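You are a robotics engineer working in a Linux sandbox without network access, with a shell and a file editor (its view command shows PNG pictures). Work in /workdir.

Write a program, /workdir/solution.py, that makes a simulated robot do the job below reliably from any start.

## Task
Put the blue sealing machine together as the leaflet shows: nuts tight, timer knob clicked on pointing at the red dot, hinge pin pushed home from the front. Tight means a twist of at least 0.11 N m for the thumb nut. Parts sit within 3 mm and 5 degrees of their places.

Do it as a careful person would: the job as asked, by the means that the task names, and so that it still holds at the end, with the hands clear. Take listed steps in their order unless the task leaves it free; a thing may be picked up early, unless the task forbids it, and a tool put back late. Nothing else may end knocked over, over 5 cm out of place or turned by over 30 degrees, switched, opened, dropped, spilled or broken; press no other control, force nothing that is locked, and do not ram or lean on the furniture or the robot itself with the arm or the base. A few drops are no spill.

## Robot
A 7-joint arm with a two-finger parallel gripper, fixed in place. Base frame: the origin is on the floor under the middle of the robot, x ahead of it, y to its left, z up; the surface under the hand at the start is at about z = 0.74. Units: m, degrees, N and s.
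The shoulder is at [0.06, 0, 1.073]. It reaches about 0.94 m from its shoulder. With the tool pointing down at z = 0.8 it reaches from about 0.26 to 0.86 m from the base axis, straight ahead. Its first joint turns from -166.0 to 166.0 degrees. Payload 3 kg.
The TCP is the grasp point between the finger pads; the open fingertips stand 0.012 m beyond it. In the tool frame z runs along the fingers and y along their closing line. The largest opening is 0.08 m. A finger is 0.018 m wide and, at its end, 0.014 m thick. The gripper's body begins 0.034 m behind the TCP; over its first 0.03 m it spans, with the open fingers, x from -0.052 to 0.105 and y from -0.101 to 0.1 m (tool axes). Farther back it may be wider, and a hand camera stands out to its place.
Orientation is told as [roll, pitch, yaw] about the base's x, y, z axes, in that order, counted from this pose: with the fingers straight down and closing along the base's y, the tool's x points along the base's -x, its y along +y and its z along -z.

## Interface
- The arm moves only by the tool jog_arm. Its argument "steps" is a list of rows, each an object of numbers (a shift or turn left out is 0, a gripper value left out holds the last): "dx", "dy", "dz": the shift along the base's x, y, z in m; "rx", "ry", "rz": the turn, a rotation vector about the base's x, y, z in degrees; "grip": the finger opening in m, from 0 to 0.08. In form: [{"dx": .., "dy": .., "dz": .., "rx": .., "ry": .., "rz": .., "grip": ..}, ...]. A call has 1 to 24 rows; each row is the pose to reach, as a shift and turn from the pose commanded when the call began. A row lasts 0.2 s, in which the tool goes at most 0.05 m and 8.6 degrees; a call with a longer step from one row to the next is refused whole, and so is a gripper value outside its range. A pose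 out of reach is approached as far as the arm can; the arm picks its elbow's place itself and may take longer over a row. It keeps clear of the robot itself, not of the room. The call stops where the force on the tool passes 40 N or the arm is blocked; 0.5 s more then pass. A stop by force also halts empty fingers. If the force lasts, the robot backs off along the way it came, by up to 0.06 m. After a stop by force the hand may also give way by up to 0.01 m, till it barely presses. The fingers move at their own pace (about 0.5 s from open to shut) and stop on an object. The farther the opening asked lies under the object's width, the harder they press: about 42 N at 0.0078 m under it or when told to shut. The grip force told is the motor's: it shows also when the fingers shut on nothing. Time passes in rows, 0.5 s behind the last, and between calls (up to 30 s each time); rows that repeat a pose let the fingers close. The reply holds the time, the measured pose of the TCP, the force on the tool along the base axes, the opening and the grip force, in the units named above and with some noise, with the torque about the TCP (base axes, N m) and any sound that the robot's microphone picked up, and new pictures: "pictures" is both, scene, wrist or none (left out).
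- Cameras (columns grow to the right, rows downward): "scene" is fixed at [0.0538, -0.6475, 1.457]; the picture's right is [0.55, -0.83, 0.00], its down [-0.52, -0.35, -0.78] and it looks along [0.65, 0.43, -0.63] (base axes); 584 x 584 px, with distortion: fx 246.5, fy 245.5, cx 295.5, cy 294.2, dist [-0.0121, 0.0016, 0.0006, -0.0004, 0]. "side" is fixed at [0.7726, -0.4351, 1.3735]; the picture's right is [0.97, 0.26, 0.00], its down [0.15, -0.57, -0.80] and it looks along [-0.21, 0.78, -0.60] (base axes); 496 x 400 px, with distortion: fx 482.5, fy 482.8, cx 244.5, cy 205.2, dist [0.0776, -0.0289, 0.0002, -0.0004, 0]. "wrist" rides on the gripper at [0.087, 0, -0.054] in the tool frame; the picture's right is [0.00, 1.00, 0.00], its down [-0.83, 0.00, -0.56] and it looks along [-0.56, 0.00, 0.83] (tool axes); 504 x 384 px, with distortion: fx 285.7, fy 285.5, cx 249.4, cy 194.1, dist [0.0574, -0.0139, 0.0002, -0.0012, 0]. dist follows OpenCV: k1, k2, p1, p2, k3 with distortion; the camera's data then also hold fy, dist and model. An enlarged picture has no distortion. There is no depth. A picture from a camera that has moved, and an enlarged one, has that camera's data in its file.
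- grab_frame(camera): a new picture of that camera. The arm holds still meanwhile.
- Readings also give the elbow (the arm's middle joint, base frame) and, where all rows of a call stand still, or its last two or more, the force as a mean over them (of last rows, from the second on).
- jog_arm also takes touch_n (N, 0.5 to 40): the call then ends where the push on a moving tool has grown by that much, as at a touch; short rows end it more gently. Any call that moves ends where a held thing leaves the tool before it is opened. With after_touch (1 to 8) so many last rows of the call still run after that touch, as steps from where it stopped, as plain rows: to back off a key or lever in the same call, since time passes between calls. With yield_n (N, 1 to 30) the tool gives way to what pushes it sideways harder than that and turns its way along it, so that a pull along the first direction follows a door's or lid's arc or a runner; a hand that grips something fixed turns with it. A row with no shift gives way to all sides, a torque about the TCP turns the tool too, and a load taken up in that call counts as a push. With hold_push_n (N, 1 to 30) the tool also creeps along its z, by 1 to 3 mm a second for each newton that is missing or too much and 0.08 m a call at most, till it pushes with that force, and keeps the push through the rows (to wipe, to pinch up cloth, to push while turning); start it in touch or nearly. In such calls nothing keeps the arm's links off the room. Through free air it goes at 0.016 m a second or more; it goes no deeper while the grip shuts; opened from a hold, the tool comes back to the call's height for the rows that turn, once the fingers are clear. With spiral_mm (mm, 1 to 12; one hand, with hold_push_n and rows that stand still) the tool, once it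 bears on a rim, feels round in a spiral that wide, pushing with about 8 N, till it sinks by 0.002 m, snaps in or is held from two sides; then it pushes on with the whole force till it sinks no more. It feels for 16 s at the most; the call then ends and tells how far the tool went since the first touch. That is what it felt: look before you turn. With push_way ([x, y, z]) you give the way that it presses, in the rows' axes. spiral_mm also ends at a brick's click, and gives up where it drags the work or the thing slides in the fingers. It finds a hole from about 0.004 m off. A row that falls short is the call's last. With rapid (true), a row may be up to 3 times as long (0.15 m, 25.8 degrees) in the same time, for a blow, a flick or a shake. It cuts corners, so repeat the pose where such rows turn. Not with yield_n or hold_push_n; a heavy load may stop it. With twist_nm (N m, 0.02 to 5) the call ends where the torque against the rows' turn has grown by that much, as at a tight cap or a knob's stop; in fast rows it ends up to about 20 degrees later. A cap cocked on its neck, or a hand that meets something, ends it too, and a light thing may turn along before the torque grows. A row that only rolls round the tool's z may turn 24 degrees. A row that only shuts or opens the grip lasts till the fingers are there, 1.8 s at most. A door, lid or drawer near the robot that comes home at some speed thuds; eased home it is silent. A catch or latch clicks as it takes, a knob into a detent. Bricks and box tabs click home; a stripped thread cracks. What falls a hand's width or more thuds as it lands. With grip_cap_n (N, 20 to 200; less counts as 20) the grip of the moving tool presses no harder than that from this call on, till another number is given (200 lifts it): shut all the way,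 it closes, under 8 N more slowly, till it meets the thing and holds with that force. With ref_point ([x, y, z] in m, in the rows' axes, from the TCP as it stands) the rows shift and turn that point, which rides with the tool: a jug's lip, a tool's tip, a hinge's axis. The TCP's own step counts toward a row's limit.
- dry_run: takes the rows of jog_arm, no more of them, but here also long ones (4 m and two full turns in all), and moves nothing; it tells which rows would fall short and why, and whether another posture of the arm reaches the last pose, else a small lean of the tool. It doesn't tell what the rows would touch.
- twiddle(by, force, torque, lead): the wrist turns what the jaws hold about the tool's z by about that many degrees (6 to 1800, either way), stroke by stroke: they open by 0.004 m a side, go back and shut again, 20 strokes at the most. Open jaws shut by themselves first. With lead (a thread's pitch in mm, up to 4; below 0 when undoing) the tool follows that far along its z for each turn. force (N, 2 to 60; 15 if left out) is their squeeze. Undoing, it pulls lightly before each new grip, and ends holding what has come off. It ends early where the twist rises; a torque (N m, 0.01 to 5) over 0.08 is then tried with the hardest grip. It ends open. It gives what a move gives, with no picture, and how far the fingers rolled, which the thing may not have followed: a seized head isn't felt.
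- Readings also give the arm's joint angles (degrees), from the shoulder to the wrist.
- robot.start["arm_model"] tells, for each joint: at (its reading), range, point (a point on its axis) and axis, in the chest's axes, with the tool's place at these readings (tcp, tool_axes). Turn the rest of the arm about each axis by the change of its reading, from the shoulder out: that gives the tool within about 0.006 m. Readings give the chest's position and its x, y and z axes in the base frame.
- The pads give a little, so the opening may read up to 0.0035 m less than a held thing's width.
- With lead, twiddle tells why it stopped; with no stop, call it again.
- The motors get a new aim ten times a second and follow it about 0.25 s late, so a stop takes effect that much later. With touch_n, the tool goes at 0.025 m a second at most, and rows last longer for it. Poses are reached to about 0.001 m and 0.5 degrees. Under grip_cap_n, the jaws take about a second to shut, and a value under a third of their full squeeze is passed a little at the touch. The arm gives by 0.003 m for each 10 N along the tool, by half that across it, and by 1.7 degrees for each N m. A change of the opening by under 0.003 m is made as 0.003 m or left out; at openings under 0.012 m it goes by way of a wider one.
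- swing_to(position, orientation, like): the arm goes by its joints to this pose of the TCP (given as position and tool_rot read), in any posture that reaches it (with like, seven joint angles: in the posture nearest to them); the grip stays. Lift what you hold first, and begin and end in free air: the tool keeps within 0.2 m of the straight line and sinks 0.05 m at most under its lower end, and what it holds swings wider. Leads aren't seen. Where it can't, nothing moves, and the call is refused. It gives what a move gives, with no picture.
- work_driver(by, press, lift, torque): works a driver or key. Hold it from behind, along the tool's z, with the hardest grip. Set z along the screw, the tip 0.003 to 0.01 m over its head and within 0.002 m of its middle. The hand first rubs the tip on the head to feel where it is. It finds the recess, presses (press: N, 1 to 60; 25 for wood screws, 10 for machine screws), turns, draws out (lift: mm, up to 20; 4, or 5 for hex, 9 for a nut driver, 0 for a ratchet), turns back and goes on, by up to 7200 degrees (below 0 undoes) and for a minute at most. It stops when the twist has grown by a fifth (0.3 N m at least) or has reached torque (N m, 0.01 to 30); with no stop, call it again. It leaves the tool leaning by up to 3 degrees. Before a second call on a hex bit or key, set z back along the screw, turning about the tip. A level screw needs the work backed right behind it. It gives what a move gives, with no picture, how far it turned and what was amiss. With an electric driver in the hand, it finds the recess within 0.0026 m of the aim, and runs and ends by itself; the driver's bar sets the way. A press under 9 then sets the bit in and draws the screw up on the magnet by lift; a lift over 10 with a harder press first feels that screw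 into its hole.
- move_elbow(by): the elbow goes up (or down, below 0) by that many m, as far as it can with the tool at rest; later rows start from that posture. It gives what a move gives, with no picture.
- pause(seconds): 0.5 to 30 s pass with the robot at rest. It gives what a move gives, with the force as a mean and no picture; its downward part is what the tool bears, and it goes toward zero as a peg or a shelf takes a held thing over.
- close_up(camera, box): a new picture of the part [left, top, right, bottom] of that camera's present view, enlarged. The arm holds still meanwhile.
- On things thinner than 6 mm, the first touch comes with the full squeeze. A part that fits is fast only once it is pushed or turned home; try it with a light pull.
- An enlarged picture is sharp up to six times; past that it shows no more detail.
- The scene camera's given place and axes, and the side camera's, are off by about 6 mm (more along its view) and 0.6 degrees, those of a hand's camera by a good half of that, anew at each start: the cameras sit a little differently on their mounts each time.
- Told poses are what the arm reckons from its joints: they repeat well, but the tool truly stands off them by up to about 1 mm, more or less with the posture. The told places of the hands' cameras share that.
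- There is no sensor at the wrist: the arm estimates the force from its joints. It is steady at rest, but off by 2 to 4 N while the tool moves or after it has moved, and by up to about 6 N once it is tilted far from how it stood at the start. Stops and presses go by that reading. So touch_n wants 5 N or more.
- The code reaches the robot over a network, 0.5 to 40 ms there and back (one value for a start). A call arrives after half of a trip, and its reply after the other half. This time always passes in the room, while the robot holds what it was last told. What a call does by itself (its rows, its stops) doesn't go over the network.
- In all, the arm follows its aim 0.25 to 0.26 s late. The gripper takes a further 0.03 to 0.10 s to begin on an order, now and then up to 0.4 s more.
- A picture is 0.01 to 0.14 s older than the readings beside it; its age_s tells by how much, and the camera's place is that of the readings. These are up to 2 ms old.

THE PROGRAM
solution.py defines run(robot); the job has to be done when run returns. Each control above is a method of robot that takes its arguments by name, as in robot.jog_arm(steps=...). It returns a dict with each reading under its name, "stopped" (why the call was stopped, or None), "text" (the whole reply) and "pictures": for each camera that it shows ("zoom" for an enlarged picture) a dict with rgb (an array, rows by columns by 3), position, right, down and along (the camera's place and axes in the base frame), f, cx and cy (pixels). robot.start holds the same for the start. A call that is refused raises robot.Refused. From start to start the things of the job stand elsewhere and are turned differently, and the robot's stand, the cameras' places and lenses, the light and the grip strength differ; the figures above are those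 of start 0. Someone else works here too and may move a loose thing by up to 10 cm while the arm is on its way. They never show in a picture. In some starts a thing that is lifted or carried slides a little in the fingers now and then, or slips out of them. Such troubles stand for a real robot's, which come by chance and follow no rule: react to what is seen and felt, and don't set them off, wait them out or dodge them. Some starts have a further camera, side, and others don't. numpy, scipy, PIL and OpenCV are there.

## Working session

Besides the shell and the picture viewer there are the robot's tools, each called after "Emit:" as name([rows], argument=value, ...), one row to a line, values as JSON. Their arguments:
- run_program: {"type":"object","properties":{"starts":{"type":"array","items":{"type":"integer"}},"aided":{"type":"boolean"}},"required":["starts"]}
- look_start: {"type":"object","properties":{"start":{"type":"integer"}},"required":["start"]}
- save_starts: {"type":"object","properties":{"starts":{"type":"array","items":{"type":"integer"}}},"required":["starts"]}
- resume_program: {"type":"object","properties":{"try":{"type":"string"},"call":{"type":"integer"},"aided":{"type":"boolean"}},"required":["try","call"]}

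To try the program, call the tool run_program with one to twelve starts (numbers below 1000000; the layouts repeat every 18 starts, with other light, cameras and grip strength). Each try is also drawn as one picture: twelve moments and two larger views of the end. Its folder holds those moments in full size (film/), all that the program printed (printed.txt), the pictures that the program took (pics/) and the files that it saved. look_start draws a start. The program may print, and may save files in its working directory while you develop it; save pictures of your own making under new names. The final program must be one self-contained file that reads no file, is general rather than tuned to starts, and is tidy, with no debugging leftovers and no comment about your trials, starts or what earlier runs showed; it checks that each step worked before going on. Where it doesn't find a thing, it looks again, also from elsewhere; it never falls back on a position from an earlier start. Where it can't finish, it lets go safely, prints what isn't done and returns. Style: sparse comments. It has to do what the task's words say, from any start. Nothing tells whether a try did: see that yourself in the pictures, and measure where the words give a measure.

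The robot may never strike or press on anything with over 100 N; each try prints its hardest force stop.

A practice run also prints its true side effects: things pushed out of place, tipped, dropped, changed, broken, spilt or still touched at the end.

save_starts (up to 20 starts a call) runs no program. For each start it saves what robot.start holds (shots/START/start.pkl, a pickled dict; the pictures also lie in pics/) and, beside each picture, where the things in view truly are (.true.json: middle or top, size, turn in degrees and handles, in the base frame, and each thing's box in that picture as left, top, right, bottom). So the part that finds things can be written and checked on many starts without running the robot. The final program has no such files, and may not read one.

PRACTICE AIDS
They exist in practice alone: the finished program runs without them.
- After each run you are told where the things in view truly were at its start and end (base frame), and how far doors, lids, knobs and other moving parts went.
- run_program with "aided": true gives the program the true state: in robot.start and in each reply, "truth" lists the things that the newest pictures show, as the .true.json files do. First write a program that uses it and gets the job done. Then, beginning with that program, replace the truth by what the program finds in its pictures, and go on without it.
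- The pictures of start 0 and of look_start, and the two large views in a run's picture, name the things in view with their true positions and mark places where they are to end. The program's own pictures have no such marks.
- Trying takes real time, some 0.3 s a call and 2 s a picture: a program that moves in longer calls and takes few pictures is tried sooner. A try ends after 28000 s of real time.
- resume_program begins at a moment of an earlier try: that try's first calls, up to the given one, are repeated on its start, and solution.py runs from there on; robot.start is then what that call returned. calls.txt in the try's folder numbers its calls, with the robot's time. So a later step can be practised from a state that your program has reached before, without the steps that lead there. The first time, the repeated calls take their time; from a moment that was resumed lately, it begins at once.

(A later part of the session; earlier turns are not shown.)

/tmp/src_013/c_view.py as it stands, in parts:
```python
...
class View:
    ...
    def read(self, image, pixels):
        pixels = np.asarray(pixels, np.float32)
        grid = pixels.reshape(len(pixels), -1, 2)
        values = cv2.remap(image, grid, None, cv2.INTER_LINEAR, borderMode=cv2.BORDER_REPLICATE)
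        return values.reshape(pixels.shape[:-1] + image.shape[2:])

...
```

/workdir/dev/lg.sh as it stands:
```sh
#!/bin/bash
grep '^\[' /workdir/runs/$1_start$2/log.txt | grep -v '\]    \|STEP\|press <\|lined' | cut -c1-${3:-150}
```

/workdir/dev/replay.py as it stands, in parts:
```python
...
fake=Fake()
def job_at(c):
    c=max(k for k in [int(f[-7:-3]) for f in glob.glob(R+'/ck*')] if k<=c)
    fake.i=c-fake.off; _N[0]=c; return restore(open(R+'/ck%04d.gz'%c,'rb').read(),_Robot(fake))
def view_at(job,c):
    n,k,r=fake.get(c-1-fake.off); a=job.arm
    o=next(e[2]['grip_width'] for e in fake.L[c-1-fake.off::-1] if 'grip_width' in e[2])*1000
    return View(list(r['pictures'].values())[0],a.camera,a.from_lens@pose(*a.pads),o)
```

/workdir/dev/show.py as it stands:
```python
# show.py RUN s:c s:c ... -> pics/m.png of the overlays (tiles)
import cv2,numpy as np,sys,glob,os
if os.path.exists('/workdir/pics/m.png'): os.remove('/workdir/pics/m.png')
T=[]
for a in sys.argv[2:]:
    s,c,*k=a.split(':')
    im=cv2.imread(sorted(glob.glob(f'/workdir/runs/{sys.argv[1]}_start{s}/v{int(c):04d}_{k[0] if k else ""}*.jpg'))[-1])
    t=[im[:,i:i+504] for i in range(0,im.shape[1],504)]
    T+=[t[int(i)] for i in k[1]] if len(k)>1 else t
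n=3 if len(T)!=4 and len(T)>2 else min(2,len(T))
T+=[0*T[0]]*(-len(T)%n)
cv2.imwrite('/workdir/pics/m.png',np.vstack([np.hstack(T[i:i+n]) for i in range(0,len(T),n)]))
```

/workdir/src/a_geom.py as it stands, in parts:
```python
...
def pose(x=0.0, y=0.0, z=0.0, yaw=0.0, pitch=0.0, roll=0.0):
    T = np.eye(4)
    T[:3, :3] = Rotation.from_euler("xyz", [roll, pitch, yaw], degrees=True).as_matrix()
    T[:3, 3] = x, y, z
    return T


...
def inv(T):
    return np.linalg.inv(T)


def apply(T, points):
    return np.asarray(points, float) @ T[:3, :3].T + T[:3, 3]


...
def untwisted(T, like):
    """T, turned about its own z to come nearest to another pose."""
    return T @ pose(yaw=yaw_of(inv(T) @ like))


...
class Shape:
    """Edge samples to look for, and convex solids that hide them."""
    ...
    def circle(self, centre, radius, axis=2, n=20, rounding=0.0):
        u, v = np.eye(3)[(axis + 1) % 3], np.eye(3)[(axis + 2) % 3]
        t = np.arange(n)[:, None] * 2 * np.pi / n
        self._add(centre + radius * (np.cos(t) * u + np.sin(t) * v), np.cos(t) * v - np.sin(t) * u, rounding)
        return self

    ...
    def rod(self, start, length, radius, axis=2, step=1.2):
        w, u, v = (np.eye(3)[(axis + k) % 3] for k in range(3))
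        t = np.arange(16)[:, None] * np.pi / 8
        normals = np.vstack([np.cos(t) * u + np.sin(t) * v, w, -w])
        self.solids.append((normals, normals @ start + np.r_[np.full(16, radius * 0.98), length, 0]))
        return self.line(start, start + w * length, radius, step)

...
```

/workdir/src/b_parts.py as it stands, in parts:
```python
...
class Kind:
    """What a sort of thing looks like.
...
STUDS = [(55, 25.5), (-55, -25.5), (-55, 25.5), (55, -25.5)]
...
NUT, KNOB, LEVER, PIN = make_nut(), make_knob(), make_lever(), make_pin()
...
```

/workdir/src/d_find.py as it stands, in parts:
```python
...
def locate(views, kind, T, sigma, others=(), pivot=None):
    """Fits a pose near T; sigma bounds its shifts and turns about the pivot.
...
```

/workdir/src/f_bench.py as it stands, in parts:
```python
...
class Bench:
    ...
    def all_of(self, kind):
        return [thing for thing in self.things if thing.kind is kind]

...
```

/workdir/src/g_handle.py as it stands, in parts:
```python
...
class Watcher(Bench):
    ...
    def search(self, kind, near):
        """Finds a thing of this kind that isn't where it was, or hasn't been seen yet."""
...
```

```bash
cd /workdir; grep -h '\] nut on' runs/015_start*/log.txt | cut -c1-90 | head -12; sed -n '/def line_up/,/def mispl/p;/def screw_on/,/def /p' runs/015_start5/solution.py | head -60; grep '^\[\(28[5-9]\|29[0-7]\) ' runs/019_start44/log.txt | cut -c1-150
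```

```text
    def line_up(self, seat, mark):
        """Brings the held part to a pose on the base, watching both. mark is a point of the base to enlarge."""
        arm = self.arm
        self.travel(self.hand_for(raised(seat, 45)))
        above = self.views_of(apply(self.base.pose, mark))
        self.refit_held(above[:1])
        if not self.refit_base(above, 3):
            self.recover_base()
            raise Trouble("the base has moved")
        for lift in (4, 0, 0):
            target = self.hand_for(raised(seat, lift))
            if not self.within_reach(target, 2) or self.tightness(target, self.held) == np.inf:
                raise Trouble(f"the {self.held.kind.name} has slid too far in the fingers")
            arm.move(target, speed=70, dwell=1)
            views = self.views_of(apply(self.base.pose, mark), apply(arm.hand, [-12, 0, -12]))
            slid = self.refit_held(views)
            self.refit_base(views + above)
            if slid < 2:
                break
        arm.settle(self.hand_for(seat))
        note('lined',self.held_at(seat))

    def inspect(self, thing, seat, tolerance=2.0):
        """Measures a part that has been let go, and books it as fitted if it sits in its place."""
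        kind = thing.kind
        views = self.views_of(apply(self.base.pose @ seat, kind.middle), size=40 + kind.size)
        thing.pose = self.base.pose @ seat
        self.refit_base(views)
        lean = 60 / (kind.size + 30)
        sigma = [1.5, 1.0, 1.5, 1.0, lean, 0.01 if kind is NUT else 2 * lean]
        start = pointed(views[-1], self.base.pose @ seat) if kind is KNOB else self.base.pose @ seat
        thing.pose, share = locate(views, kind, start, sigma, self.bodies(thing))
        off = np.linalg.norm(thing.middle - apply(self.base.pose @ seat, kind.middle))
        note('INSPECT',kind.name,inv(self.base.pose@seat)@thing.pose,share)
        if share < 0.3 or off > tolerance or gap(thing.pose, self.base.pose @ seat)[1] > 3.5:
            raise Trouble(f"the {kind.name} doesn't sit in its place")
        thing.fitted = True

    def lay(self, seat):
        arm, kind = self.arm, self.held.kind
        end = np.sign(apply(seat @ inv(self.in_hand), [-90, 0, 0])[0])
        mark = {PLATE: (55 * end, seat[1, 3], 15), COVER: (80 * end, 0, 12), LEVER: (-135, 0, 30)}.get(kind, (95 * end, 0, 14))
        self.line_up(raised(seat, {COVER: 10, LEVER: 24}.get(kind, 17 - seat[2, 3])), mark)
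        cloud, top = hand_skin(round(arm.opening + 8)), GRIPS[kind].drop
        drop = next((z for z in np.arange(0.2, top, 0.3) if self.room(self.hand_for(raised(seat, z)), cloud) > 0.2), top)
        arm.move(self.hand_for(raised(seat, drop)), speed=10, touch=6, free=False)
        self.refit_held(self.views_of())
        at = self.held_at(seat)
        note('lay',drop,at,arm.force,arm.reply['stopped'])
        if at[2, 3] > drop + 2 or tilt_of(at) > 3:
            arm.move(raised(arm.goal, 30), speed=40)
            raise Trouble(f"the {kind.name} doesn't go down")
        self.inspect(self.release(70 if kind is not LEVER else 130), seat)

    def stroke_window(self, thing, T, axis):
        """How far the hand at T can turn either way round a stud."""
        limits = []
        for way in (-10, 10):
            turn = 0
            while abs(turn) < 160:
[287 t350]    refit_held nut <778.3 319.0 862.1|r-0.2 p-0.2 y8.2> moved <-0.2 -0.2 -0.1|r-0.1 p0.1 y0.0> 0.92
[287 t350]    refit_base base <797.0 262.8 798.8|r0.2 p-0.0 y-96.8> moved <-0.6 -0.1 -0.5|r0.0 p-0.0 y-0.0> 0.93
[291 t352]    refit_held nut <778.4 320.0 820.2|r-0.2 p-0.1 y8.2> moved <-0.0 -0.0 -0.0|r0.1 p0.1 y0.0> 0.95
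[291 t352]    refit_base base <797.0 262.7 798.9|r0.2 p-0.0 y-96.8> moved <0.1 -0.0 0.1|r0.0 p-0.0 y-0.0> 0.76
[294 t355] lined <-0.1 0.5 0.3|r-0.0 p0.2 y-0.0> slack 20.74
[297 t356]    refit_held nut <777.9 321.1 814.9|r-0.2 p-0.1 y8.2> moved <-0.0 0.0 0.0|r-0.0 p-0.1 y-0.0> 0.95
[297 t356] nut on <0.1 0.4 11.6|r-0.1 p0.1 y-0.0> [-1.3  0.9  1.4]
[297 t356] TROUBLE the thumb nut doesn't go on its stud
[297 t356] STEP 6 thumb nut
```

```bash
cd /workdir; grep -A9 'def screw_on' runs/015_start5/solution.py; grep -h '\] \(nut\|on stud\|screw\)' runs/015_start*/log.txt | grep '<' | cut -c1-100 | head -10; python dev/show.py 019 44:287:base:1 44:291:nut:1 44:297:nut:1 52:188:nut:1 39:209:nut:1 44:181:nut:1
```

```text
    def screw_on(self, seat):
        arm = self.arm
        self.line_up(raised(seat, 17 - NUT_SEAT), (*seat[:2, 3], 14))
        arm.move(self.hand_for(raised(seat, 2)), speed=7, touch=6, free=False)
        self.refit_held(self.views_of(apply(arm.hand, [0, 0, -10])))
        at = self.held_at(seat)
        note('nut on',at,arm.force,arm.reply['stopped'])
        if at[2, 3] + NUT_SEAT > NUT_START + 2.5:
            arm.move(raised(arm.goal, 30), speed=40)
            raise Trouble("the thumb nut doesn't go on its stud")
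```

View /workdir/pics/m.png

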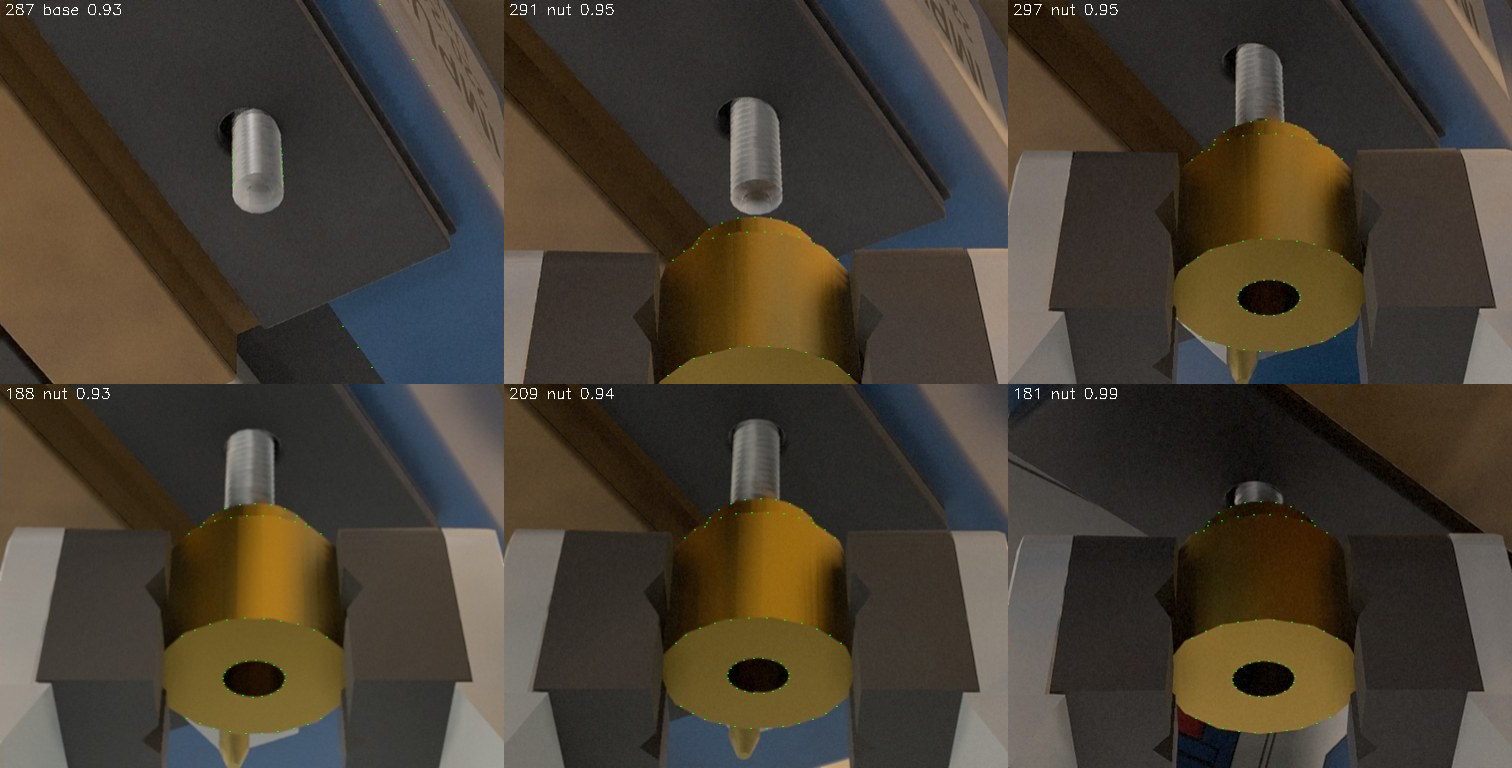

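```bash
cd /workdir; grep -h 'nut on' runs/01[0-5]_start*/log.txt | cut -c1-80 | head -12; cat > /tmp/t.py <<'E'
import re as _re
for s in (38,39,41,44,46,51,52):
    RUN=f'019_start{s}'
    exec(open('/workdir/dev/replay.py').read())
    L=open(R+'/log.txt').read().split('\n'); out=[]
    for i,l in enumerate(L):
        if '] nut on' in l:
            c=int(l[1:].split()[0]); x,y,z=map(float,_re.search(r'<(\S+) (\S+) (\S+)\|',l).groups()); yaw=float(_re.search(r'y(\S+)> moved',L[i-1])[1])
            r=next(e[2] for e in fake.L[c-1::-1] if 'tool_rot' in e[2]); h=r['tool_rot'][2]
            d=apply(pose(yaw=yaw-h),[x,y,0]); out.append('%s(%.1f %.1f|%.0f|%s)'%('OK' if z<7 else '',d[0],d[1],z,(r['stopped'] or '')[15:16]))
    print(s,*out)
E
python /tmp/t.py
```

```text
[158 t190] nut on <-0.4 -0.6 4.6|r0.0 p-0.0 y-0.1> [0.5 0.6 1.4] stopped in row 
[280 t341] nut on <1.1 -0.1 5.3|r0.1 p0.2 y0.0> [-0.6  1.2 -0.4] stopped in row 
[406 t488] nut on <-0.2 -0.5 5.0|r0.1 p0.1 y-0.0> [-1.2 -0.3  2.3] stopped in ro
[537 t652] nut on <-1.2 0.1 5.2|r-0.5 p0.2 y0.2> [-2.1 -1.2  2.1] stopped in row
38 (1.1 0.3|11|5) (0.2 -0.3|11|5) OK(-0.9 -0.1|5|6) (0.7 0.0|11|5) (-0.1 -0.6|11|5) (-0.0 -0.2|10|5) (-0.4 -0.0|11|5) OK(-0.8 -0.1|4|7) OK(-0.7 -0.0|5|7) (-0.9 0.2|10|5) (-0.1 -0.4|10|5) OK(-0.8 -0.3|5|7)
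39 (-0.8 0.0|11|5) (-0.1 -0.5|12|4) (0.4 0.4|12|3) (-0.3 0.4|12|3) (-0.0 0.2|12|3) (0.2 -0.1|12|3) (-0.0 -0.4|12|3) (0.2 -0.2|12|3)
41 OK(-0.6 -0.2|5|7) (0.4 -0.3|12|5) (-0.3 -0.3|11|5) (0.4 -0.1|12|5) (0.1 0.1|12|5) (0.4 0.0|12|5) OK(-1.1 0.3|6|8) OK(-1.0 0.0|5|8) (0.5 0.1|11|6) OK(-0.7 0.1|5|8)
44 OK(-0.8 -0.1|5|7) (0.4 0.2|12|5) (-0.0 -0.4|12|5) (0.1 -0.3|12|5) (0.6 0.4|12|5) (0.3 -0.2|12|5) (0.3 0.3|12|5) (0.5 -0.2|12|6) (0.1 0.2|12|5)
46 (-0.0 -0.2|11|3) OK(-0.5 0.3|5|8) OK(-0.3 0.2|5|) (-0.4 -0.5|10|6) OK(-0.3 0.3|6|6) (0.3 0.2|11|5) OK(-0.6 0.4|5|7)
51 OK(-0.6 -0.3|5|7) (0.8 -0.0|12|6) (0.7 -0.3|12|5) (0.1 -0.0|12|5) (0.3 0.2|12|4) OK(-1.4 0.1|6|7) (-0.4 -0.3|10|6) OK(-0.8 -0.3|5|7) OK(-1.0 0.0|5|7)
52 (0.2 0.5|12|4) (-0.2 0.0|12|3) (0.5 -0.1|12|6) (0.4 -0.4|12|5) (-0.4 -0.2|12|5) (0.3 -0.2|12|5) (0.5 -0.5|12|5) (-0.0 -0.3|12|5)
```

```bash
cd /workdir; cat > dev/tr.py <<'E'
import sys,glob,re,itertools
for d in sorted(glob.glob(f'/workdir/runs/{sys.argv[1]}_start*'),key=lambda d:int(d.split('start')[1])):
    L=open(d+'/log.txt').read().split('\n'); step=''; ev=[]
    for l in L:
        if '] STEP' in l: step=l.split()[-1]
        c=l[1:].split(' ')[0]
        if 'TROUBLE' in l:
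            t=l.split('TROUBLE ')[1]; t='SLIP' if 'left the tool' in t else 'FORCE' if 'its limit' in t else ' '.join(t.split()[3:9]); ev.append((step+':'+t,c))
        if '] study' in l: ev.append((step+':study',c))
        if '] set down' in l: ev.append((step+':setdown',c))
        if 'Traceback' in l: ev.append(('CRASH',c))
    print(d.split('start')[1],'; '.join(f"{k}@{g[0][1]}"+(f"x{len(g)}" if len(g)>1 else '') for k,g in ((k,list(g)) for k,g in itertools.groupby(ev,lambda e:e[0])))[:int(sys.argv[2]) if len(sys.argv)>2 else 600])
E
python dev/tr.py 019 | sed "s/nut:doesn't go on its stud@[0-9x]*; //g; s/nut:setdown@[0-9]*; //g" | cut -c1-400; cat > /tmp/t.py <<'E'
import re as _re
D=[]
for s in (38,41,46,51):
    RUN=f'019_start{s}'
    exec(open('/workdir/dev/replay.py').read()); locate=_locate
    L=open(R+'/log.txt').read().split('\n')
    for i,l in enumerate(L):
        if 'INSPECT thumb' in l:
            c=int(l[1:].split()[0]); job=job_at(c); v=view_at(job,c); n=[t for t in job.all_of(NUT) if t.fitted]; k=len(n)-1
            D.append((v,job.base.pose@pose(*STUDS[k],4.1)))
for R_,c_,h in ((8.82,5.9,15),(8.9,5.95,15),(8.95,6,15)):
    s = Shape().rod((0, 0, 4), h-4, R_).rod((0, 0, 0), 4, c_)
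    s.circle((0, 0, h), R_, n=36).circle((0, 0, 4), R_, n=36).circle((0, 0, 0), c_, n=24).circle((0, 0, h), 2.8)
    K=Kind('n',s,None,None,0,None,None); E=[]
    for v,T in D:
        T=untwisted(T,v.hand); E.append((inv(T)@locate([v],K,T,[1.5,1.5,1.5,.1,.1,.01])[0])[:3,3])
    print(R_,np.mean(E,0),np.std(E,0))
E
python /tmp/t.py
```

```text
38 nut:setdown@647
39 nut:setdown@300
41 plate:setdown@128; plate:close on the clamp plate@141; plate:doesn't go down@163; plate:setdown@163; knob:study@768
42 bar:setdown@31; cover:doesn't sit in its place@118; cover:FORCE@156; cover:study@166; plate:FORCE@218x8
44 bar:doesn't go down@41; nut:setdown@426
45 plate:FORCE@129x8
46 bar:setdown@30; nut:doesn't go on its stud@178x3
47 bar:setdown@30; plate:FORCE@133x8
48 plate:setdown@137; plate:SLIP@138; plate:study@145; plate:can't be taken as it lies@147; plate:study@154; plate:can't be taken as it lies@156; plate:study@163; plate:can't be taken as it lies@165; plate:study@172; plate:can't be taken as it lies@174; plate:study@181; plate:can't be taken as it lies@183; plate:study@190; plate:can't be taken as it lies@192; plate:study@199; plate:can't be taken 
49 bar:setdown@30; plate:FORCE@129x8
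51 knob:study@715x2; arm:study@775x2
52 bar:setdown@30; plate:setdown@138; nut:setdown@316
8.82 [-0.76  0.01  0.74] [0.12 0.14 0.16]
8.9 [-0.31  0.    0.29] [0.11 0.14 0.16]
8.95 [-0.03 -0.01  0.02] [0.12 0.14 0.17]
```

```bash
cd /workdir; cat > /tmp/t.py <<'E'
D=[]
for RUN in ('019_start38','019_start41','019_start46','019_start51','016_start3','016_start5'):
    exec(open('/workdir/dev/replay.py').read()); locate=_locate
    for l in open(R+'/log.txt'):
        if 'INSPECT timer' in l:
            c=int(l[1:].split()[0]); job=job_at(c); D.append((view_at(job,c),job.base.pose@pose(111,-29,.5)))
for R_,r,h in ((9.45,7.9,15),(9.5,8,15)):
    s = Shape(1).rod((0, 0, 0), h, R_).circle((0, 0, 17), r, n=24).circle((0, 0, h), R_, n=36).circle((0, 0, 0), R_, n=36)
    K=Kind('n',s,None,None,0,None,None); E=[]
    for v,T in D:
        T=untwisted(T,v.hand); E.append((inv(T)@locate([v],K,T,[1.5,1.5,1.5,.1,.1,.01])[0])[:3,3])
    print(R_,np.mean(E,0),np.std(E,0))
E
python /tmp/t.py; dev/lg.sh 019 46 60| grep 'nut height' | head -8 | tr '\n' ' ' | sed 's/<[^[]*//g'; echo; for s in 38 41 44 46 51; do dev/lg.sh 019 $s 400 | grep tighten | head -3 | sed 's/, -\?[0-9]\.[0-9]*)/)/g; s/[(),]//g'; done; dev/lg.sh 019 42 120 | grep '^\[\(10[0-9]\|11[0-9]\|16[6-9]\|17[0-9]\) '; dev/lg.sh 019 44 200| grep '^\[41 '; dev/lg.sh 019 41 200 | grep '^\[1\(5[0-9]\|63\) '
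```

```text
9.45 [-0.28  0.06  0.06] [0.43 0.1  0.46]
9.5 [ 0.07  0.05 -0.37] [0.44 0.1  0.44]
[195 t226] nut height 5.11 17 [217 t258] nut height 2.84 17 [239 t289] nut height 1.17 17 [253 t308] nut height 0.13 17 [299 t349] nut height 4.85 17 [321 t380] nut height 3.22 17 [343 t413] nut height 1.60 17 [361 t439] nut height 0.31 17 
[277 t334] tighten [16.0 16.0 16.0 16.0 16.0 16.0 16.0 16.0 16.0 16.0 16.0 16.0 16.0 16.0 16.0 16.0] 38.60 False
[293 t350] tighten [16.8 16.0 16.0 16.0 16.0 16.8 17.0] 39.30 False
[476 t544] tighten [16.8 16.8 16.8 16.8 16.8 16.8 16.8 16.8 16.8 16.8 16.8 16.8 16.8 17.0 16.6 16.0] 38.90 False
[292 t386] tighten [16.2 16.2 16.2 16.2 16.2 16.2 16.2 16.2 16.2 16.2 16.2 16.2 16.2 16.4 17.0 17.2] 21.40 False
[488 t594] tighten [17.2 17.2 17.2 17.2 17.2 17.2 17.2 17.2 17.2 17.2 17.2 17.2 16.6 16.2 16.2 16.4] 22.20 False
[502 t610] tighten [17.0 16.2 16.6 17.2 17.2] 22.00 False
[256 t318] tighten [17.0 17.0 17.0 17.0 17.0 17.0 17.0 17.0 17.0 17.0 17.0 17.0 17.0 17.0 17.0 17.0] 42.60 False
[270 t334] tighten [15.9 15.9 16.3 17.0 17.0] 42.80 False
[271 t326] tighten [16.2 16.2 16.2 16.2 16.2 16.2 16.2 16.2 16.2 16.2 16.2 16.2 16.2 16.2 16.5 17.0] 25.70 False
[368 t447] tighten [16.2 16.2 16.7 17.3 17.0] 26.10 False
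[482 t585] tighten [16.7 16.2 16.2 16.7 17.3 17.0] 26.80 False
[243 t308] tighten [17.0 17.0 17.0 17.0 17.0 17.0 17.0 17.0 17.0 17.0 17.0 17.0 17.0 16.6 16.0 16.0] 38.70 False
[258 t324] tighten [16.8 16.2 16.0 16.2 16.8 17.0] 38.90 False
[442 t527] tighten [17.0 17.0 17.0 17.0 17.0 17.0 17.0 17.0 17.0 17.0 17.0 17.0 17.0 16.2 16.0 16.0] 38.50 False
[108 t162] lay 0.20 <0.7 -0.3 0.0|r-0.0 p-0.3 y0.1> [0.  0.1 2.3] None
[112 t165] INSPECT wire cover <-0.4 -2.5 -0.4|r0.1 p0.1 y-0.0> 0.17
[115 t169] INSPECT wire cover <-0.1 -0.7 0.5|r0.1 p-0.0 y-0.0> 0.14
[118 t173] INSPECT wire cover <0.2 0.5 2.9|r-0.7 p0.0 y-0.0> 0.23
[118 t173] TROUBLE the wire cover doesn't sit in its place
[166 t298] study wire cover <728.3 42.6 803.9|r-23.4 p-0.1 y90.8> [0.19, 0.68]
[168 t301] confirm wire cover <728.2 42.7 804.1|r-23.4 p-0.2 y90.8> 0.97
[174 t306] take wire cover hold <-6.0 0.0 12.8|r0.0 p0.0 y-0.0> err <0.4 -0.2 -0.2|r-0.3 p0.2 y0.0> 17.70 22.70 slack 20
[41 t78] lay 4.10 <0.4 -1.0 7.5|r-1.2 p-2.6 y-0.7> [-0.8 -0.4  2. ] stopped in row 7: the force on the tool changed by as much as was asked; the commanded pose now lies on the row's line, as far along
[41 t78] TROUBLE the insulating bar doesn't go down
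[150 t210] take clamp plate hold <6.0 -0.0 11.2|r0.0 p0.0 y180.0> err <0.1 -0.0 0.5|r-0.0 p0.1 y0.0> 23.10 21.70 slack 122.07
[163 t221] lay 8.00 <1.9 -0.3 10.1|r-1.3 p-1.9 y-0.4> [-0.4  0.8  1.1] None
[163 t221] TROUBLE the clamp plate doesn't go down
[163 t221] set down <597.0 378.6 752.2|r-0.9 p-1.9 y-54.7> <600.0 375.0 743.7|r0.0 p0.0 y124.8>
```

```bash
cd /workdir; wc -l src/*.py; cat src/a_geom.py src/b_parts.py
```

```text
  210 src/a_geom.py
  187 src/b_parts.py
  146 src/c_view.py
  199 src/d_find.py
  162 src/e_arm.py
  181 src/f_bench.py
  367 src/g_handle.py
  308 src/h_job.py
 1760 total
"""Assembles the blue sealing machine. Lengths are in mm and angles in degrees throughout."""
import re
from collections import namedtuple
from copy import copy
from functools import cached_property, lru_cache
from itertools import islice, product

import cv2
import numpy as np
from scipy.optimize import least_squares
from scipy.spatial.transform import Rotation

TIP = 10.6  # how far the fingertips stand beyond the grasp point
TABLE = 740.0


# ---------------------------------------------------------------- poses

def pose(x=0.0, y=0.0, z=0.0, yaw=0.0, pitch=0.0, roll=0.0):
    T = np.eye(4)
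    T[:3, :3] = Rotation.from_euler("xyz", [roll, pitch, yaw], degrees=True).as_matrix()
    T[:3, 3] = x, y, z
    return T


def nudge(six):
    T = np.eye(4)
    T[:3, :3] = cv2.Rodrigues(np.radians(np.asarray(six[3:], float)))[0]
    T[:3, 3] = six[:3]
    return T


def displaced(T, six):
    """T shifted along, and turned in place about, the outer frame's axes."""
    moved = nudge(six) @ T
    moved[:3, 3] = T[:3, 3] + six[:3]
    return moved


def inv(T):
    return np.linalg.inv(T)


def apply(T, points):
    return np.asarray(points, float) @ T[:3, :3].T + T[:3, 3]


def unit(v):
    v = np.asarray(v, float)
    return v / (np.linalg.norm(v, axis=-1, keepdims=True) + 1e-12)


def wrap(angle):
    return (angle + 180.0) % 360.0 - 180.0


def heading(v):
    return float(np.degrees(np.arctan2(v[1], v[0])))


def yaw_of(T):
    return heading([T[0, 0] + T[1, 1], T[1, 0] - T[0, 1]] if T[2, 2] > -0.7 else T[:, 0])


def tilt_of(T):
    return float(np.degrees(np.arccos(np.clip(T[2, 2], -1, 1))))


def turn_between(A, B):
    return Rotation.from_matrix(B[:3, :3] @ A[:3, :3].T).as_rotvec(degrees=True)


def gap(A, B):
    return float(np.linalg.norm(A[:3, 3] - B[:3, 3])), float(np.linalg.norm(turn_between(A, B)))


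def rotation_of(T):
    return pose(*-T[:3, 3]) @ T


def untwisted(T, like):
    """T, turned about its own z to come nearest to another pose."""
    return T @ pose(yaw=yaw_of(inv(T) @ like))


def raised(T, height):
    return pose(z=height) @ T


# ---------------------------------------------------------------- shapes

class Shape:
    """Edge samples to look for, and convex solids that hide them."""

    def __init__(self, step=2.5):
        self.step = step
        self.points, self.tangents, self.radii = np.zeros((0, 3)), np.zeros((0, 3)), np.zeros(0)
        self.solids = []

    def _add(self, points, tangents, radii):
        self.points = np.vstack([self.points, points])
        self.tangents = np.vstack([self.tangents, unit(np.broadcast_to(tangents, points.shape))])
        self.radii = np.r_[self.radii, np.broadcast_to(radii, len(points))]

    def line(self, a, b, radius=0.0, step=None):
        """A sharp edge or, with a radius, both outlines of a rod or rounded edge."""
        a, b = np.array(a, float), np.array(b, float)
        n = max(2, int(np.linalg.norm(b - a) / (step or self.step) + 0.437))
        points = a + np.outer((np.arange(n) + 0.5) / n, b - a)
        for r in (radius, -radius) if radius else (0.0,):
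            self._add(points, b - a, r)
        return self

    def outline(self, x0, x1, y0, y1, z, radius=0.0):
        r = radius
        corners = [(x0 + r, y0 + r), (x1 - r, y0 + r), (x1 - r, y1 - r), (x0 + r, y1 - r)]
        for a, b in zip(corners, corners[1:] + corners[:1]):
            length = np.abs(np.subtract(a, b)).max()
            self.line((*a, z - r), (*b, z - r), r, np.clip(length / 12, 1.0, self.step))
        return self

    def circle(self, centre, radius, axis=2, n=20, rounding=0.0):
        u, v = np.eye(3)[(axis + 1) % 3], np.eye(3)[(axis + 2) % 3]
        t = np.arange(n)[:, None] * 2 * np.pi / n
        self._add(centre + radius * (np.cos(t) * u + np.sin(t) * v), np.cos(t) * v - np.sin(t) * u, rounding)
        return self

    def block(self, x0, x1, y0, y1, z0, z1, radius=0.0):
        low = np.array([x0, min(y0, y1), z0]) + radius
        high = np.array([x1, max(y0, y1), z1]) - radius
        normals = np.vstack([np.eye(3), -np.eye(3)])
        if radius:
            t = np.arange(16) * np.pi / 8
            fan = np.c_[np.cos(t), np.sin(t), 0 * t]
            normals = np.vstack([np.roll(fan, k, axis=1) for k in range(3)])
        self.solids.append((normals, np.maximum(normals * low, normals * high).sum(1) + radius))
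        return self

    def box(self, x0, x1, y0, y1, z0, z1, posts=False):
        self.block(x0, x1, y0, y1, z0, z1).outline(x0, x1, y0, y1, z1)
        for x in (x0, x1) if posts else ():
            self.line((x, y0, z0), (x, y0, z1)).line((x, y1, z0), (x, y1, z1))
        return self

    def rod(self, start, length, radius, axis=2, step=1.2):
        w, u, v = (np.eye(3)[(axis + k) % 3] for k in range(3))
        t = np.arange(16)[:, None] * np.pi / 8
        normals = np.vstack([np.cos(t) * u + np.sin(t) * v, w, -w])
        self.solids.append((normals, normals @ start + np.r_[np.full(16, radius * 0.98), length, 0]))
        return self.line(start, start + w * length, radius, step)

    def button(self, x0, x1, radius, rounding):
        """The outline of a cylinder along x with rounded rims."""
        x0, x1, core = x0 + rounding, x1 - rounding, radius - rounding
        for x, side in product((x0, x1), (-1, 1)):
            self.circle((x, 0, 0), core, 0, 72, side * rounding)
        a, b = np.radians(np.mgrid[0:181:15, 0:360:15]).reshape(2, -1)
        normals = np.c_[np.cos(a), np.sin(a) * np.cos(b), np.sin(a) * np.sin(b)]
        self.solids.append((normals, core * np.sin(a) + np.maximum(x0 * np.cos(a), x1 * np.cos(a)) + rounding))
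        return self.line((x0, 0, 0), (x1, 0, 0), radius, 0.8)

    def hides(self, T, eye, points, margin):
        back = inv(T)
        eye, points = apply(back, eye), apply(back, points)
        hidden = np.zeros(len(points), bool)
        for normals, offsets in self.solids:
            room = offsets + margin - normals @ eye
            rate = (points - eye) @ normals.T
            t = room / np.where(np.abs(rate) < 1e-9, 1e-9, rate)
            enter = np.where(rate <= -1e-9, t, 0).max(1).clip(0, None)
            leave = np.where(rate > -1e-9, t, 1).min(1).clip(None, 1)
            hidden |= enter < leave
        return hidden


def finger_edges(opening):
    shape = Shape(0.7)
    for side in (-1, 1):
        inner, pad, back = (side * (opening / 2 + y) for y in (1, 9.5, 14.2))
        shape.line((-9.4, inner, -8.26), (-9.4, pad + side, -8.26)).line((-9.4, pad, -8), (-9.4, pad, 5))
        shape.line((-9.4, back, -8), (-9.4, back + 0.2 * side, 5))
    return shape


def skin(x0, x1, y0, y1, z0, z1, step, margin):
    """Points on a box, each with the room that it needs."""
    axes = [np.linspace(a, b, int(abs(b - a) / step) + 2) for a, b in ((x0, x1), (y0, y1))]
    return np.array([(x, y, z, margin) for x in axes[0] for y in axes[1] for z in (z0, z1)])


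@lru_cache
def hand_skin(opening):
    boxes = [skin(-22, 22, -102, 102, 34, 65, 12, 4), skin(-31, 31, -104, 104, 65, 100, 30, 4),
             skin(22, 52, -25, 25, 40, 100, 14, 4), skin(-116, -75, -14, 14, 46, 88, 14, 4),
             skin(-55, 55, -90, 55, 105, 260, 40, 4)]
    for side in (-1, 1):
        inner = side * opening / 2
        boxes += [skin(-9.6, 9.6, inner, inner + 14.3 * side, -TIP, 9, 3.5, 0.2),
                  skin(-11, 11, inner + 8 * side, inner + 26 * side, 11, 37, 7, 1)]
    return np.vstack(boxes)


def finger_shape(opening):
    shape = Shape()
    for side in (-1, 1):
        inner = side * opening / 2
        shape.block(-9.5, 9.5, inner, inner + side * 14, -12, 9)
        shape.block(-11, 11, inner + side * 8, inner + side * 21, 6, 20)
        shape.block(-12, 12, inner + side * 10, inner + side * 30, 18, 50)
    return shape


# ---------------------------------------------------------------- the parts

def along(x0, x1, ys, z, n):
    return np.array([(x, y, z) for x in np.linspace(x0, x1, n) for y in ys])


def ring(radius, z, n=8):
    t = np.arange(n) * 2 * np.pi / n
    return np.c_[radius * np.cos(t), radius * np.sin(t), np.full(n, float(z))]


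class Kind:
    """What a sort of thing looks like.

    seed is a colour, a point that shows it and a radius beyond which that colour mostly ends;
    probes are colours ("-" for any other) with points that show them; fold is the turn that
    changes nothing; grain is the search step in place and turn; lies are its resting poses.
    """

    def __init__(self, name, shape, seed, probes, fold, grain, lies):
        self.name, self.shape, self.seed, self.probes = name, shape, seed, probes
        self.fold, self.grain, self.lies = fold, grain, lies
        self.middle = (shape.points.min(0) + shape.points.max(0)) / 2
        self.size = np.ptp(shape.points, axis=0).max()


class Thing:
    def __init__(self, kind, T, merit=1.0):
        self.kind, self.pose, self.merit = kind, T, merit
        self.fitted = self.studied = False

    @property
    def middle(self):
        return apply(self.pose, self.kind.middle)

    @property
    def body(self):
        return self.kind.shape, self.pose


BED, RAILS = 58.2, 12.0
STUDS = [(55, 25.5), (-55, -25.5), (-55, 25.5), (55, -25.5)]


def make_base():
    """Origin on the middle of the bed, x toward the knob, the front at -y."""
    s = Shape(4).block(-170.2, 129.8, -42.5, 42.5, -BED, -0.2, 4).outline(-170.2, 129.8, -42.5, 42.5, -0.2, 4)
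    for k in (-1, 1):
        s.line((104 * k, -19.5, 0), (104 * k, 19.5, 0), step=2).line((-80, 37.7 * k, 0.35), (80, 37.7 * k, 0.35))
        s.rod((95 * k, 0, 1), 7, 2).circle((95 * k, 0, 13.9), 0.77, n=6)
        for j in (-1, 1):
            s.line((81 * k, 19.5 * j, 0), (104 * k, 19.5 * j, 0))
            s.line((80.25 * k, 20.4 * j, 0.35), (80.25 * k, 37.7 * j, 0.35), step=2)
        s.box(-161.8, -128.3, 14.7 * k, 20.55 * k, 0, 38.9, posts=True)
        s.circle((-145, 14.7 * k, 28), 3.7, 1, 12).circle((-145, 20.55 * k, 28), 3.7, 1, 12)
    for x, y in STUDS:
        s.rod((x, y, 2), 11, 2.52)
    s.box(-131.7, -128, -14.7, 14.7, 0, 17.25).box(-162.2, -154.8, -14.7, 14.7, 0, 17.25)
    s.circle((96.5, -29, 0), 2.2, n=14).rod((111, -29, 0), 6, 2.95).circle((111, -29, 10.3), 1.76, n=10)
    probes = [("blue", along(-120, 118, (-25, 0, 25), 0, 2)), ("blue", along(-163, -95, (-30, 0, 30), 0, 4)),
              ("-blue", along(-74, 74, (-31, 0, 31), 0, 4)), ("dark", along(-72, 72, (-32, 32), 0, 2)),
              ("-blue", along(-150, 110, (-58, 58), 0, 5))]
    return Kind("base", s, ("dark", (0, -29, 0), None), probes, 360, (5, 3), [pose(z=BED)])


def strip(length, width, height, holes, bore):
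    s = Shape(4).box(-length, length, -width, width, 0, height).outline(-length, length, -width, width, 0)
    return s.circle((holes, 0, height), bore).circle((-holes, 0, height), bore)


def make_bar():
    probes = [("pale", along(-86, 86, (0,), 5, 4)), ("pale", along(-100, 100, (-4.5, 4.5), 4, 9)),
              ("-pale", along(-90, 90, (-14, 14), 3, 6)), ("-pale", along(-111, 111, (0,), 3, 2))]
    return Kind("insulating bar", strip(103, 7, 5, 95, 2.6), ("pale", (0, 0, 5), 20), probes, 180, (3, 2),
                [pose(), pose(z=7, roll=90)])


def make_wire():
    s = Shape(4).box(-103, -87.3, -5.9, 5.9, 0, 1.8).box(87.3, 103, -5.9, 5.9, 0, 1.8)
    s.box(-87.3, 87.3, -2.45, 2.45, 0, 1.2).circle((95, 0, 1.8), 2.7).circle((-95, 0, 1.8), 2.7)
    probes = [("grey", along(-89, 89, (0,), 1, 4)), ("grey", along(-80, 80, (0,), 1, 12)),
              ("grey", along(-95, 95, (-4.2, 4.2), 1.5, 2)), ("-grey", along(-75, 75, (-6,), 1, 8)),
              ("-grey", along(-75, 75, (6,), 1, 8)), ("-grey", along(-109, 109, (0,), 1, 2))]
    return Kind("heating wire", s, ("grey", (0, 0, 1), 10), probes, 180, (2, 1), [pose()])


def make_cover():
    s = Shape(4).box(-80, 80, -9.15, 9.15, 0, 8.8)
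    s.box(-80, 80, 9.15, 19.5, 0, 1.1).box(-80, 80, -19.5, -9.15, 0, 1.1)
    probes = [("tan", along(-72, 72, (0,), 8, 4)), ("tan", along(-75, 75, (-15, 0, 15), 2, 9)),
              ("-tan", along(-70, 70, (-26, 26), 1, 6)), ("-tan", along(-89, 89, (-12, 0, 12), 4, 2))]
    return Kind("wire cover", s, ("tan", (0, 0, 8), None), probes, 180, (4, 3), [pose()])


def make_plate():
    probes = [("dark", along(-72, 72, (0,), 3, 4)), ("dark", along(-76, 76, (-8.5, 8.5), 3, 8)),
              ("-dark", along(-70, 70, (-18, 18), 2, 6)), ("-dark", along(-87, 87, (-6, 6), 2, 2))]
    return Kind("clamp plate", strip(80, 12, 3, 55, 3.2), ("dark", (0, 0, 3), 30), probes, 180, (3, 3), [pose()])


def make_nut():
    s = Shape().rod((0, 0, 4), 11, 8.82).rod((0, 0, 0), 4, 5.9)
    s.circle((0, 0, 15), 8.82, n=36).circle((0, 0, 4), 8.82, n=36).circle((0, 0, 0), 5.9, n=24)
    s.circle((0, 0, 15), 2.8).circle((0, 0, 0), 2.8)
    probes = [("brass", ring(6.3, 14)), ("brass", ring(6, 6)), ("-brass", ring(16, 8))]
    return Kind("thumb nut", s, ("brass", (5.5, 0, 13), 22), probes, 0, (1.5, 15),
                [pose(), pose(z=15, roll=180), pose(z=8.7, pitch=90)])


def make_knob():
    """The pointer runs along -x."""
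    s = Shape(1).rod((0, 0, 0), 15, 9.45).circle((0, 0, 17), 7.9, n=24)
    s.circle((0, 0, 15), 9.45, n=36).circle((0, 0, 0), 9.45, n=36)
    probes = [("black", ring(6.5, 12)), ("black", ring(6, 5)), ("-black", ring(17, 9))]
    return Kind("timer knob", s, ("black", (0, 0, 4), 22), probes, 0, (1.5, 15),
                [pose(), pose(z=17, roll=180), pose(z=9.45, pitch=90)])


def make_lever():
    """Origin on the hinge axis, x toward the black grip."""
    s = Shape(4).box(-17, 17, -14, 14, -10.5, 10, posts=True).outline(-17, 17, -14, 14, -10.5)
    s.circle((0, -14, 0), 3.5, 1, 12).circle((0, 14, 0), 3.5, 1, 12).block(-10, 10, -10, 10, -20, -10)
    for x0, x1, y, z, r in (17, 235, 13.9, 10, 2.4), (235, 290, 14.4, 10.9, 3.4):
        s.block(x0, x1, -y, y, -z, z, r).outline(x0, x1, -y, y, z, r).outline(x0, x1, -y, y, 2 * r - z, r)
    probes = [("blue", along(0, 220, (0,), 8, 4)), ("dark", along(243, 283, (-6, 6), 8, 3)),
              ("blue", along(-11, 228, (-9, 9), 8, 8)), ("-blue", along(0, 220, (-26, 26), 4, 6))]
    return Kind("pressing arm", s, ("blue", (136, 0, 8), 40), probes, 360, (4, 2), [pose(z=20)])


def make_pin():
    """Origin under the head, x toward the tip."""
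    s = Shape().button(-14, 0, 8, 1).rod((0, 0, 0), 37, 3, 0, 0.7).circle((46, 0, 0), 0.9, 0, 8)
    probes = [("red", along(-12, -3, (-5, 0, 5), 3, 3)), ("-red", along(-22, 8, (-14, 14), 0, 3))]
    return Kind("hinge pin", s, ("red", (-7.5, 0, 3), 20), probes, 360, (2, 12), [pose(z=8, pitch=7.5)])


def make_holder(with_pin):
    """The pin's block, in the frame of the pin."""
    s = Shape(2).box(1.3, 31.3, -16, 16, -24, 14.4, posts=True).box(-13.9, 46.3, -25, 25, -27, -24.2)
    s.outline(-13.9, 46.3, -25, 25, -27)
    if with_pin:
        s.button(-14, 0, 8, 1).rod((31, 0, 0), 6, 3, 0)
    probes = [("red", along(-12, -6, (-3, 0, 3), 7.3, 2)), ("-red", along(6, 26, (-11, 0, 11), 15, 3)),
              ("-grey", along(6, 26, (-11, 0, 11), 15, 3)), ("grey", along(-10, 42, (-21, 21), -24, 4))]
    return Kind("pin block", s, ("red", (-9, 0, 5), 20), probes, 360, (2, 8), [pose(z=27)])


def make_leaflet():
    """Origin on the middle of the lower edge, y pointing behind it."""
    top = np.array([0, 151, 265])
    s = Shape(8).line((-211, 0, 1), (211, 0, 1)).line(top - (211, 0, 0), top + (211, 0, 0))
    s.line((-211, 0, 1), top - (211, 0, 0)).line((211, 0, 1), top + (211, 0, 0))
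    normals = np.vstack([np.eye(3), -np.eye(3), unit([0, -265, 151])])
    s.solids.append((normals, np.array([211, 190, 265, 211, 0, 0, 0.0])))
    probes = [("pale", along(-202, 202, (8, 14), 19, 2)), ("-grey", along(-224, 224, (0, 8), 10, 2)),
              ("-pale", along(-200, 200, (-14,), 0, 9)), ("pale", along(-200, 200, (143,), 251, 9)),
              ("pale", along(-200, 200, (60,), 105, 9))]
    return Kind("leaflet", s, ("pale", (0, 143, 251), None), probes, 360, (8, 3), [pose()])


BASE, BAR, WIRE, COVER, PLATE = make_base(), make_bar(), make_wire(), make_cover(), make_plate()
NUT, KNOB, LEVER, PIN = make_nut(), make_knob(), make_lever(), make_pin()
HOLDER, EMPTY_HOLDER, LEAFLET = make_holder(True), make_holder(False), make_leaflet()

# width between the pads; height of the fingertips on the part; how far above its seat it may be let go;
# holds as (cost, x on the part, yaw), of which those from MAKESHIFT up only serve to fetch a part nearer.
Grip = namedtuple("Grip", "width depth drop holds")
MAKESHIFT = 20
AROUND = [(0, 0, yaw) for yaw in range(0, 360, 15)]
ANYWHERE = [(MAKESHIFT + abs(x) / 10, x, yaw) for x in (-69, -60, -22, 0, 22, 60, 69) for yaw in (0, 180)]
END_IN_VIEW = [(0, -22, 0), (0, 22, 180)] + ANYWHERE
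CENTRED = [(0, -6, 0), (0, 6, 180), (3, -22, 0), (3, 22, 180)] + ANYWHERE
GRIPS = {
    BAR: Grip(14, -2.5, 6, END_IN_VIEW),
    WIRE: Grip(4.9, -3, 5.5, END_IN_VIEW),
    COVER: Grip(18.3, 2.2, 2, CENTRED),
    PLATE: Grip(24, -1.2, 11, CENTRED),
    NUT: Grip(17.6, 4, 5, AROUND),
    KNOB: Grip(18.9, 6, 1, [(0, 0, yaw) for yaw in np.arange(11.25, 360, 22.5)]),
    LEVER: Grip(27.8, -5, 1, [(0, 163, 180), (3, 97, 0)]
                + [(MAKESHIFT + abs(x - 137) / 8, x, yaw) for x in (100, 137, 175) for yaw in (0, 180)]),
    PIN: Grip(16, -6, 0, [(2, -11, 0), (0, -11, 180), (5, -13, 0), (3, -13, 180)]),
}
GRIPS[HOLDER] = GRIPS[PIN]
PIN_TRAVEL = 51
```

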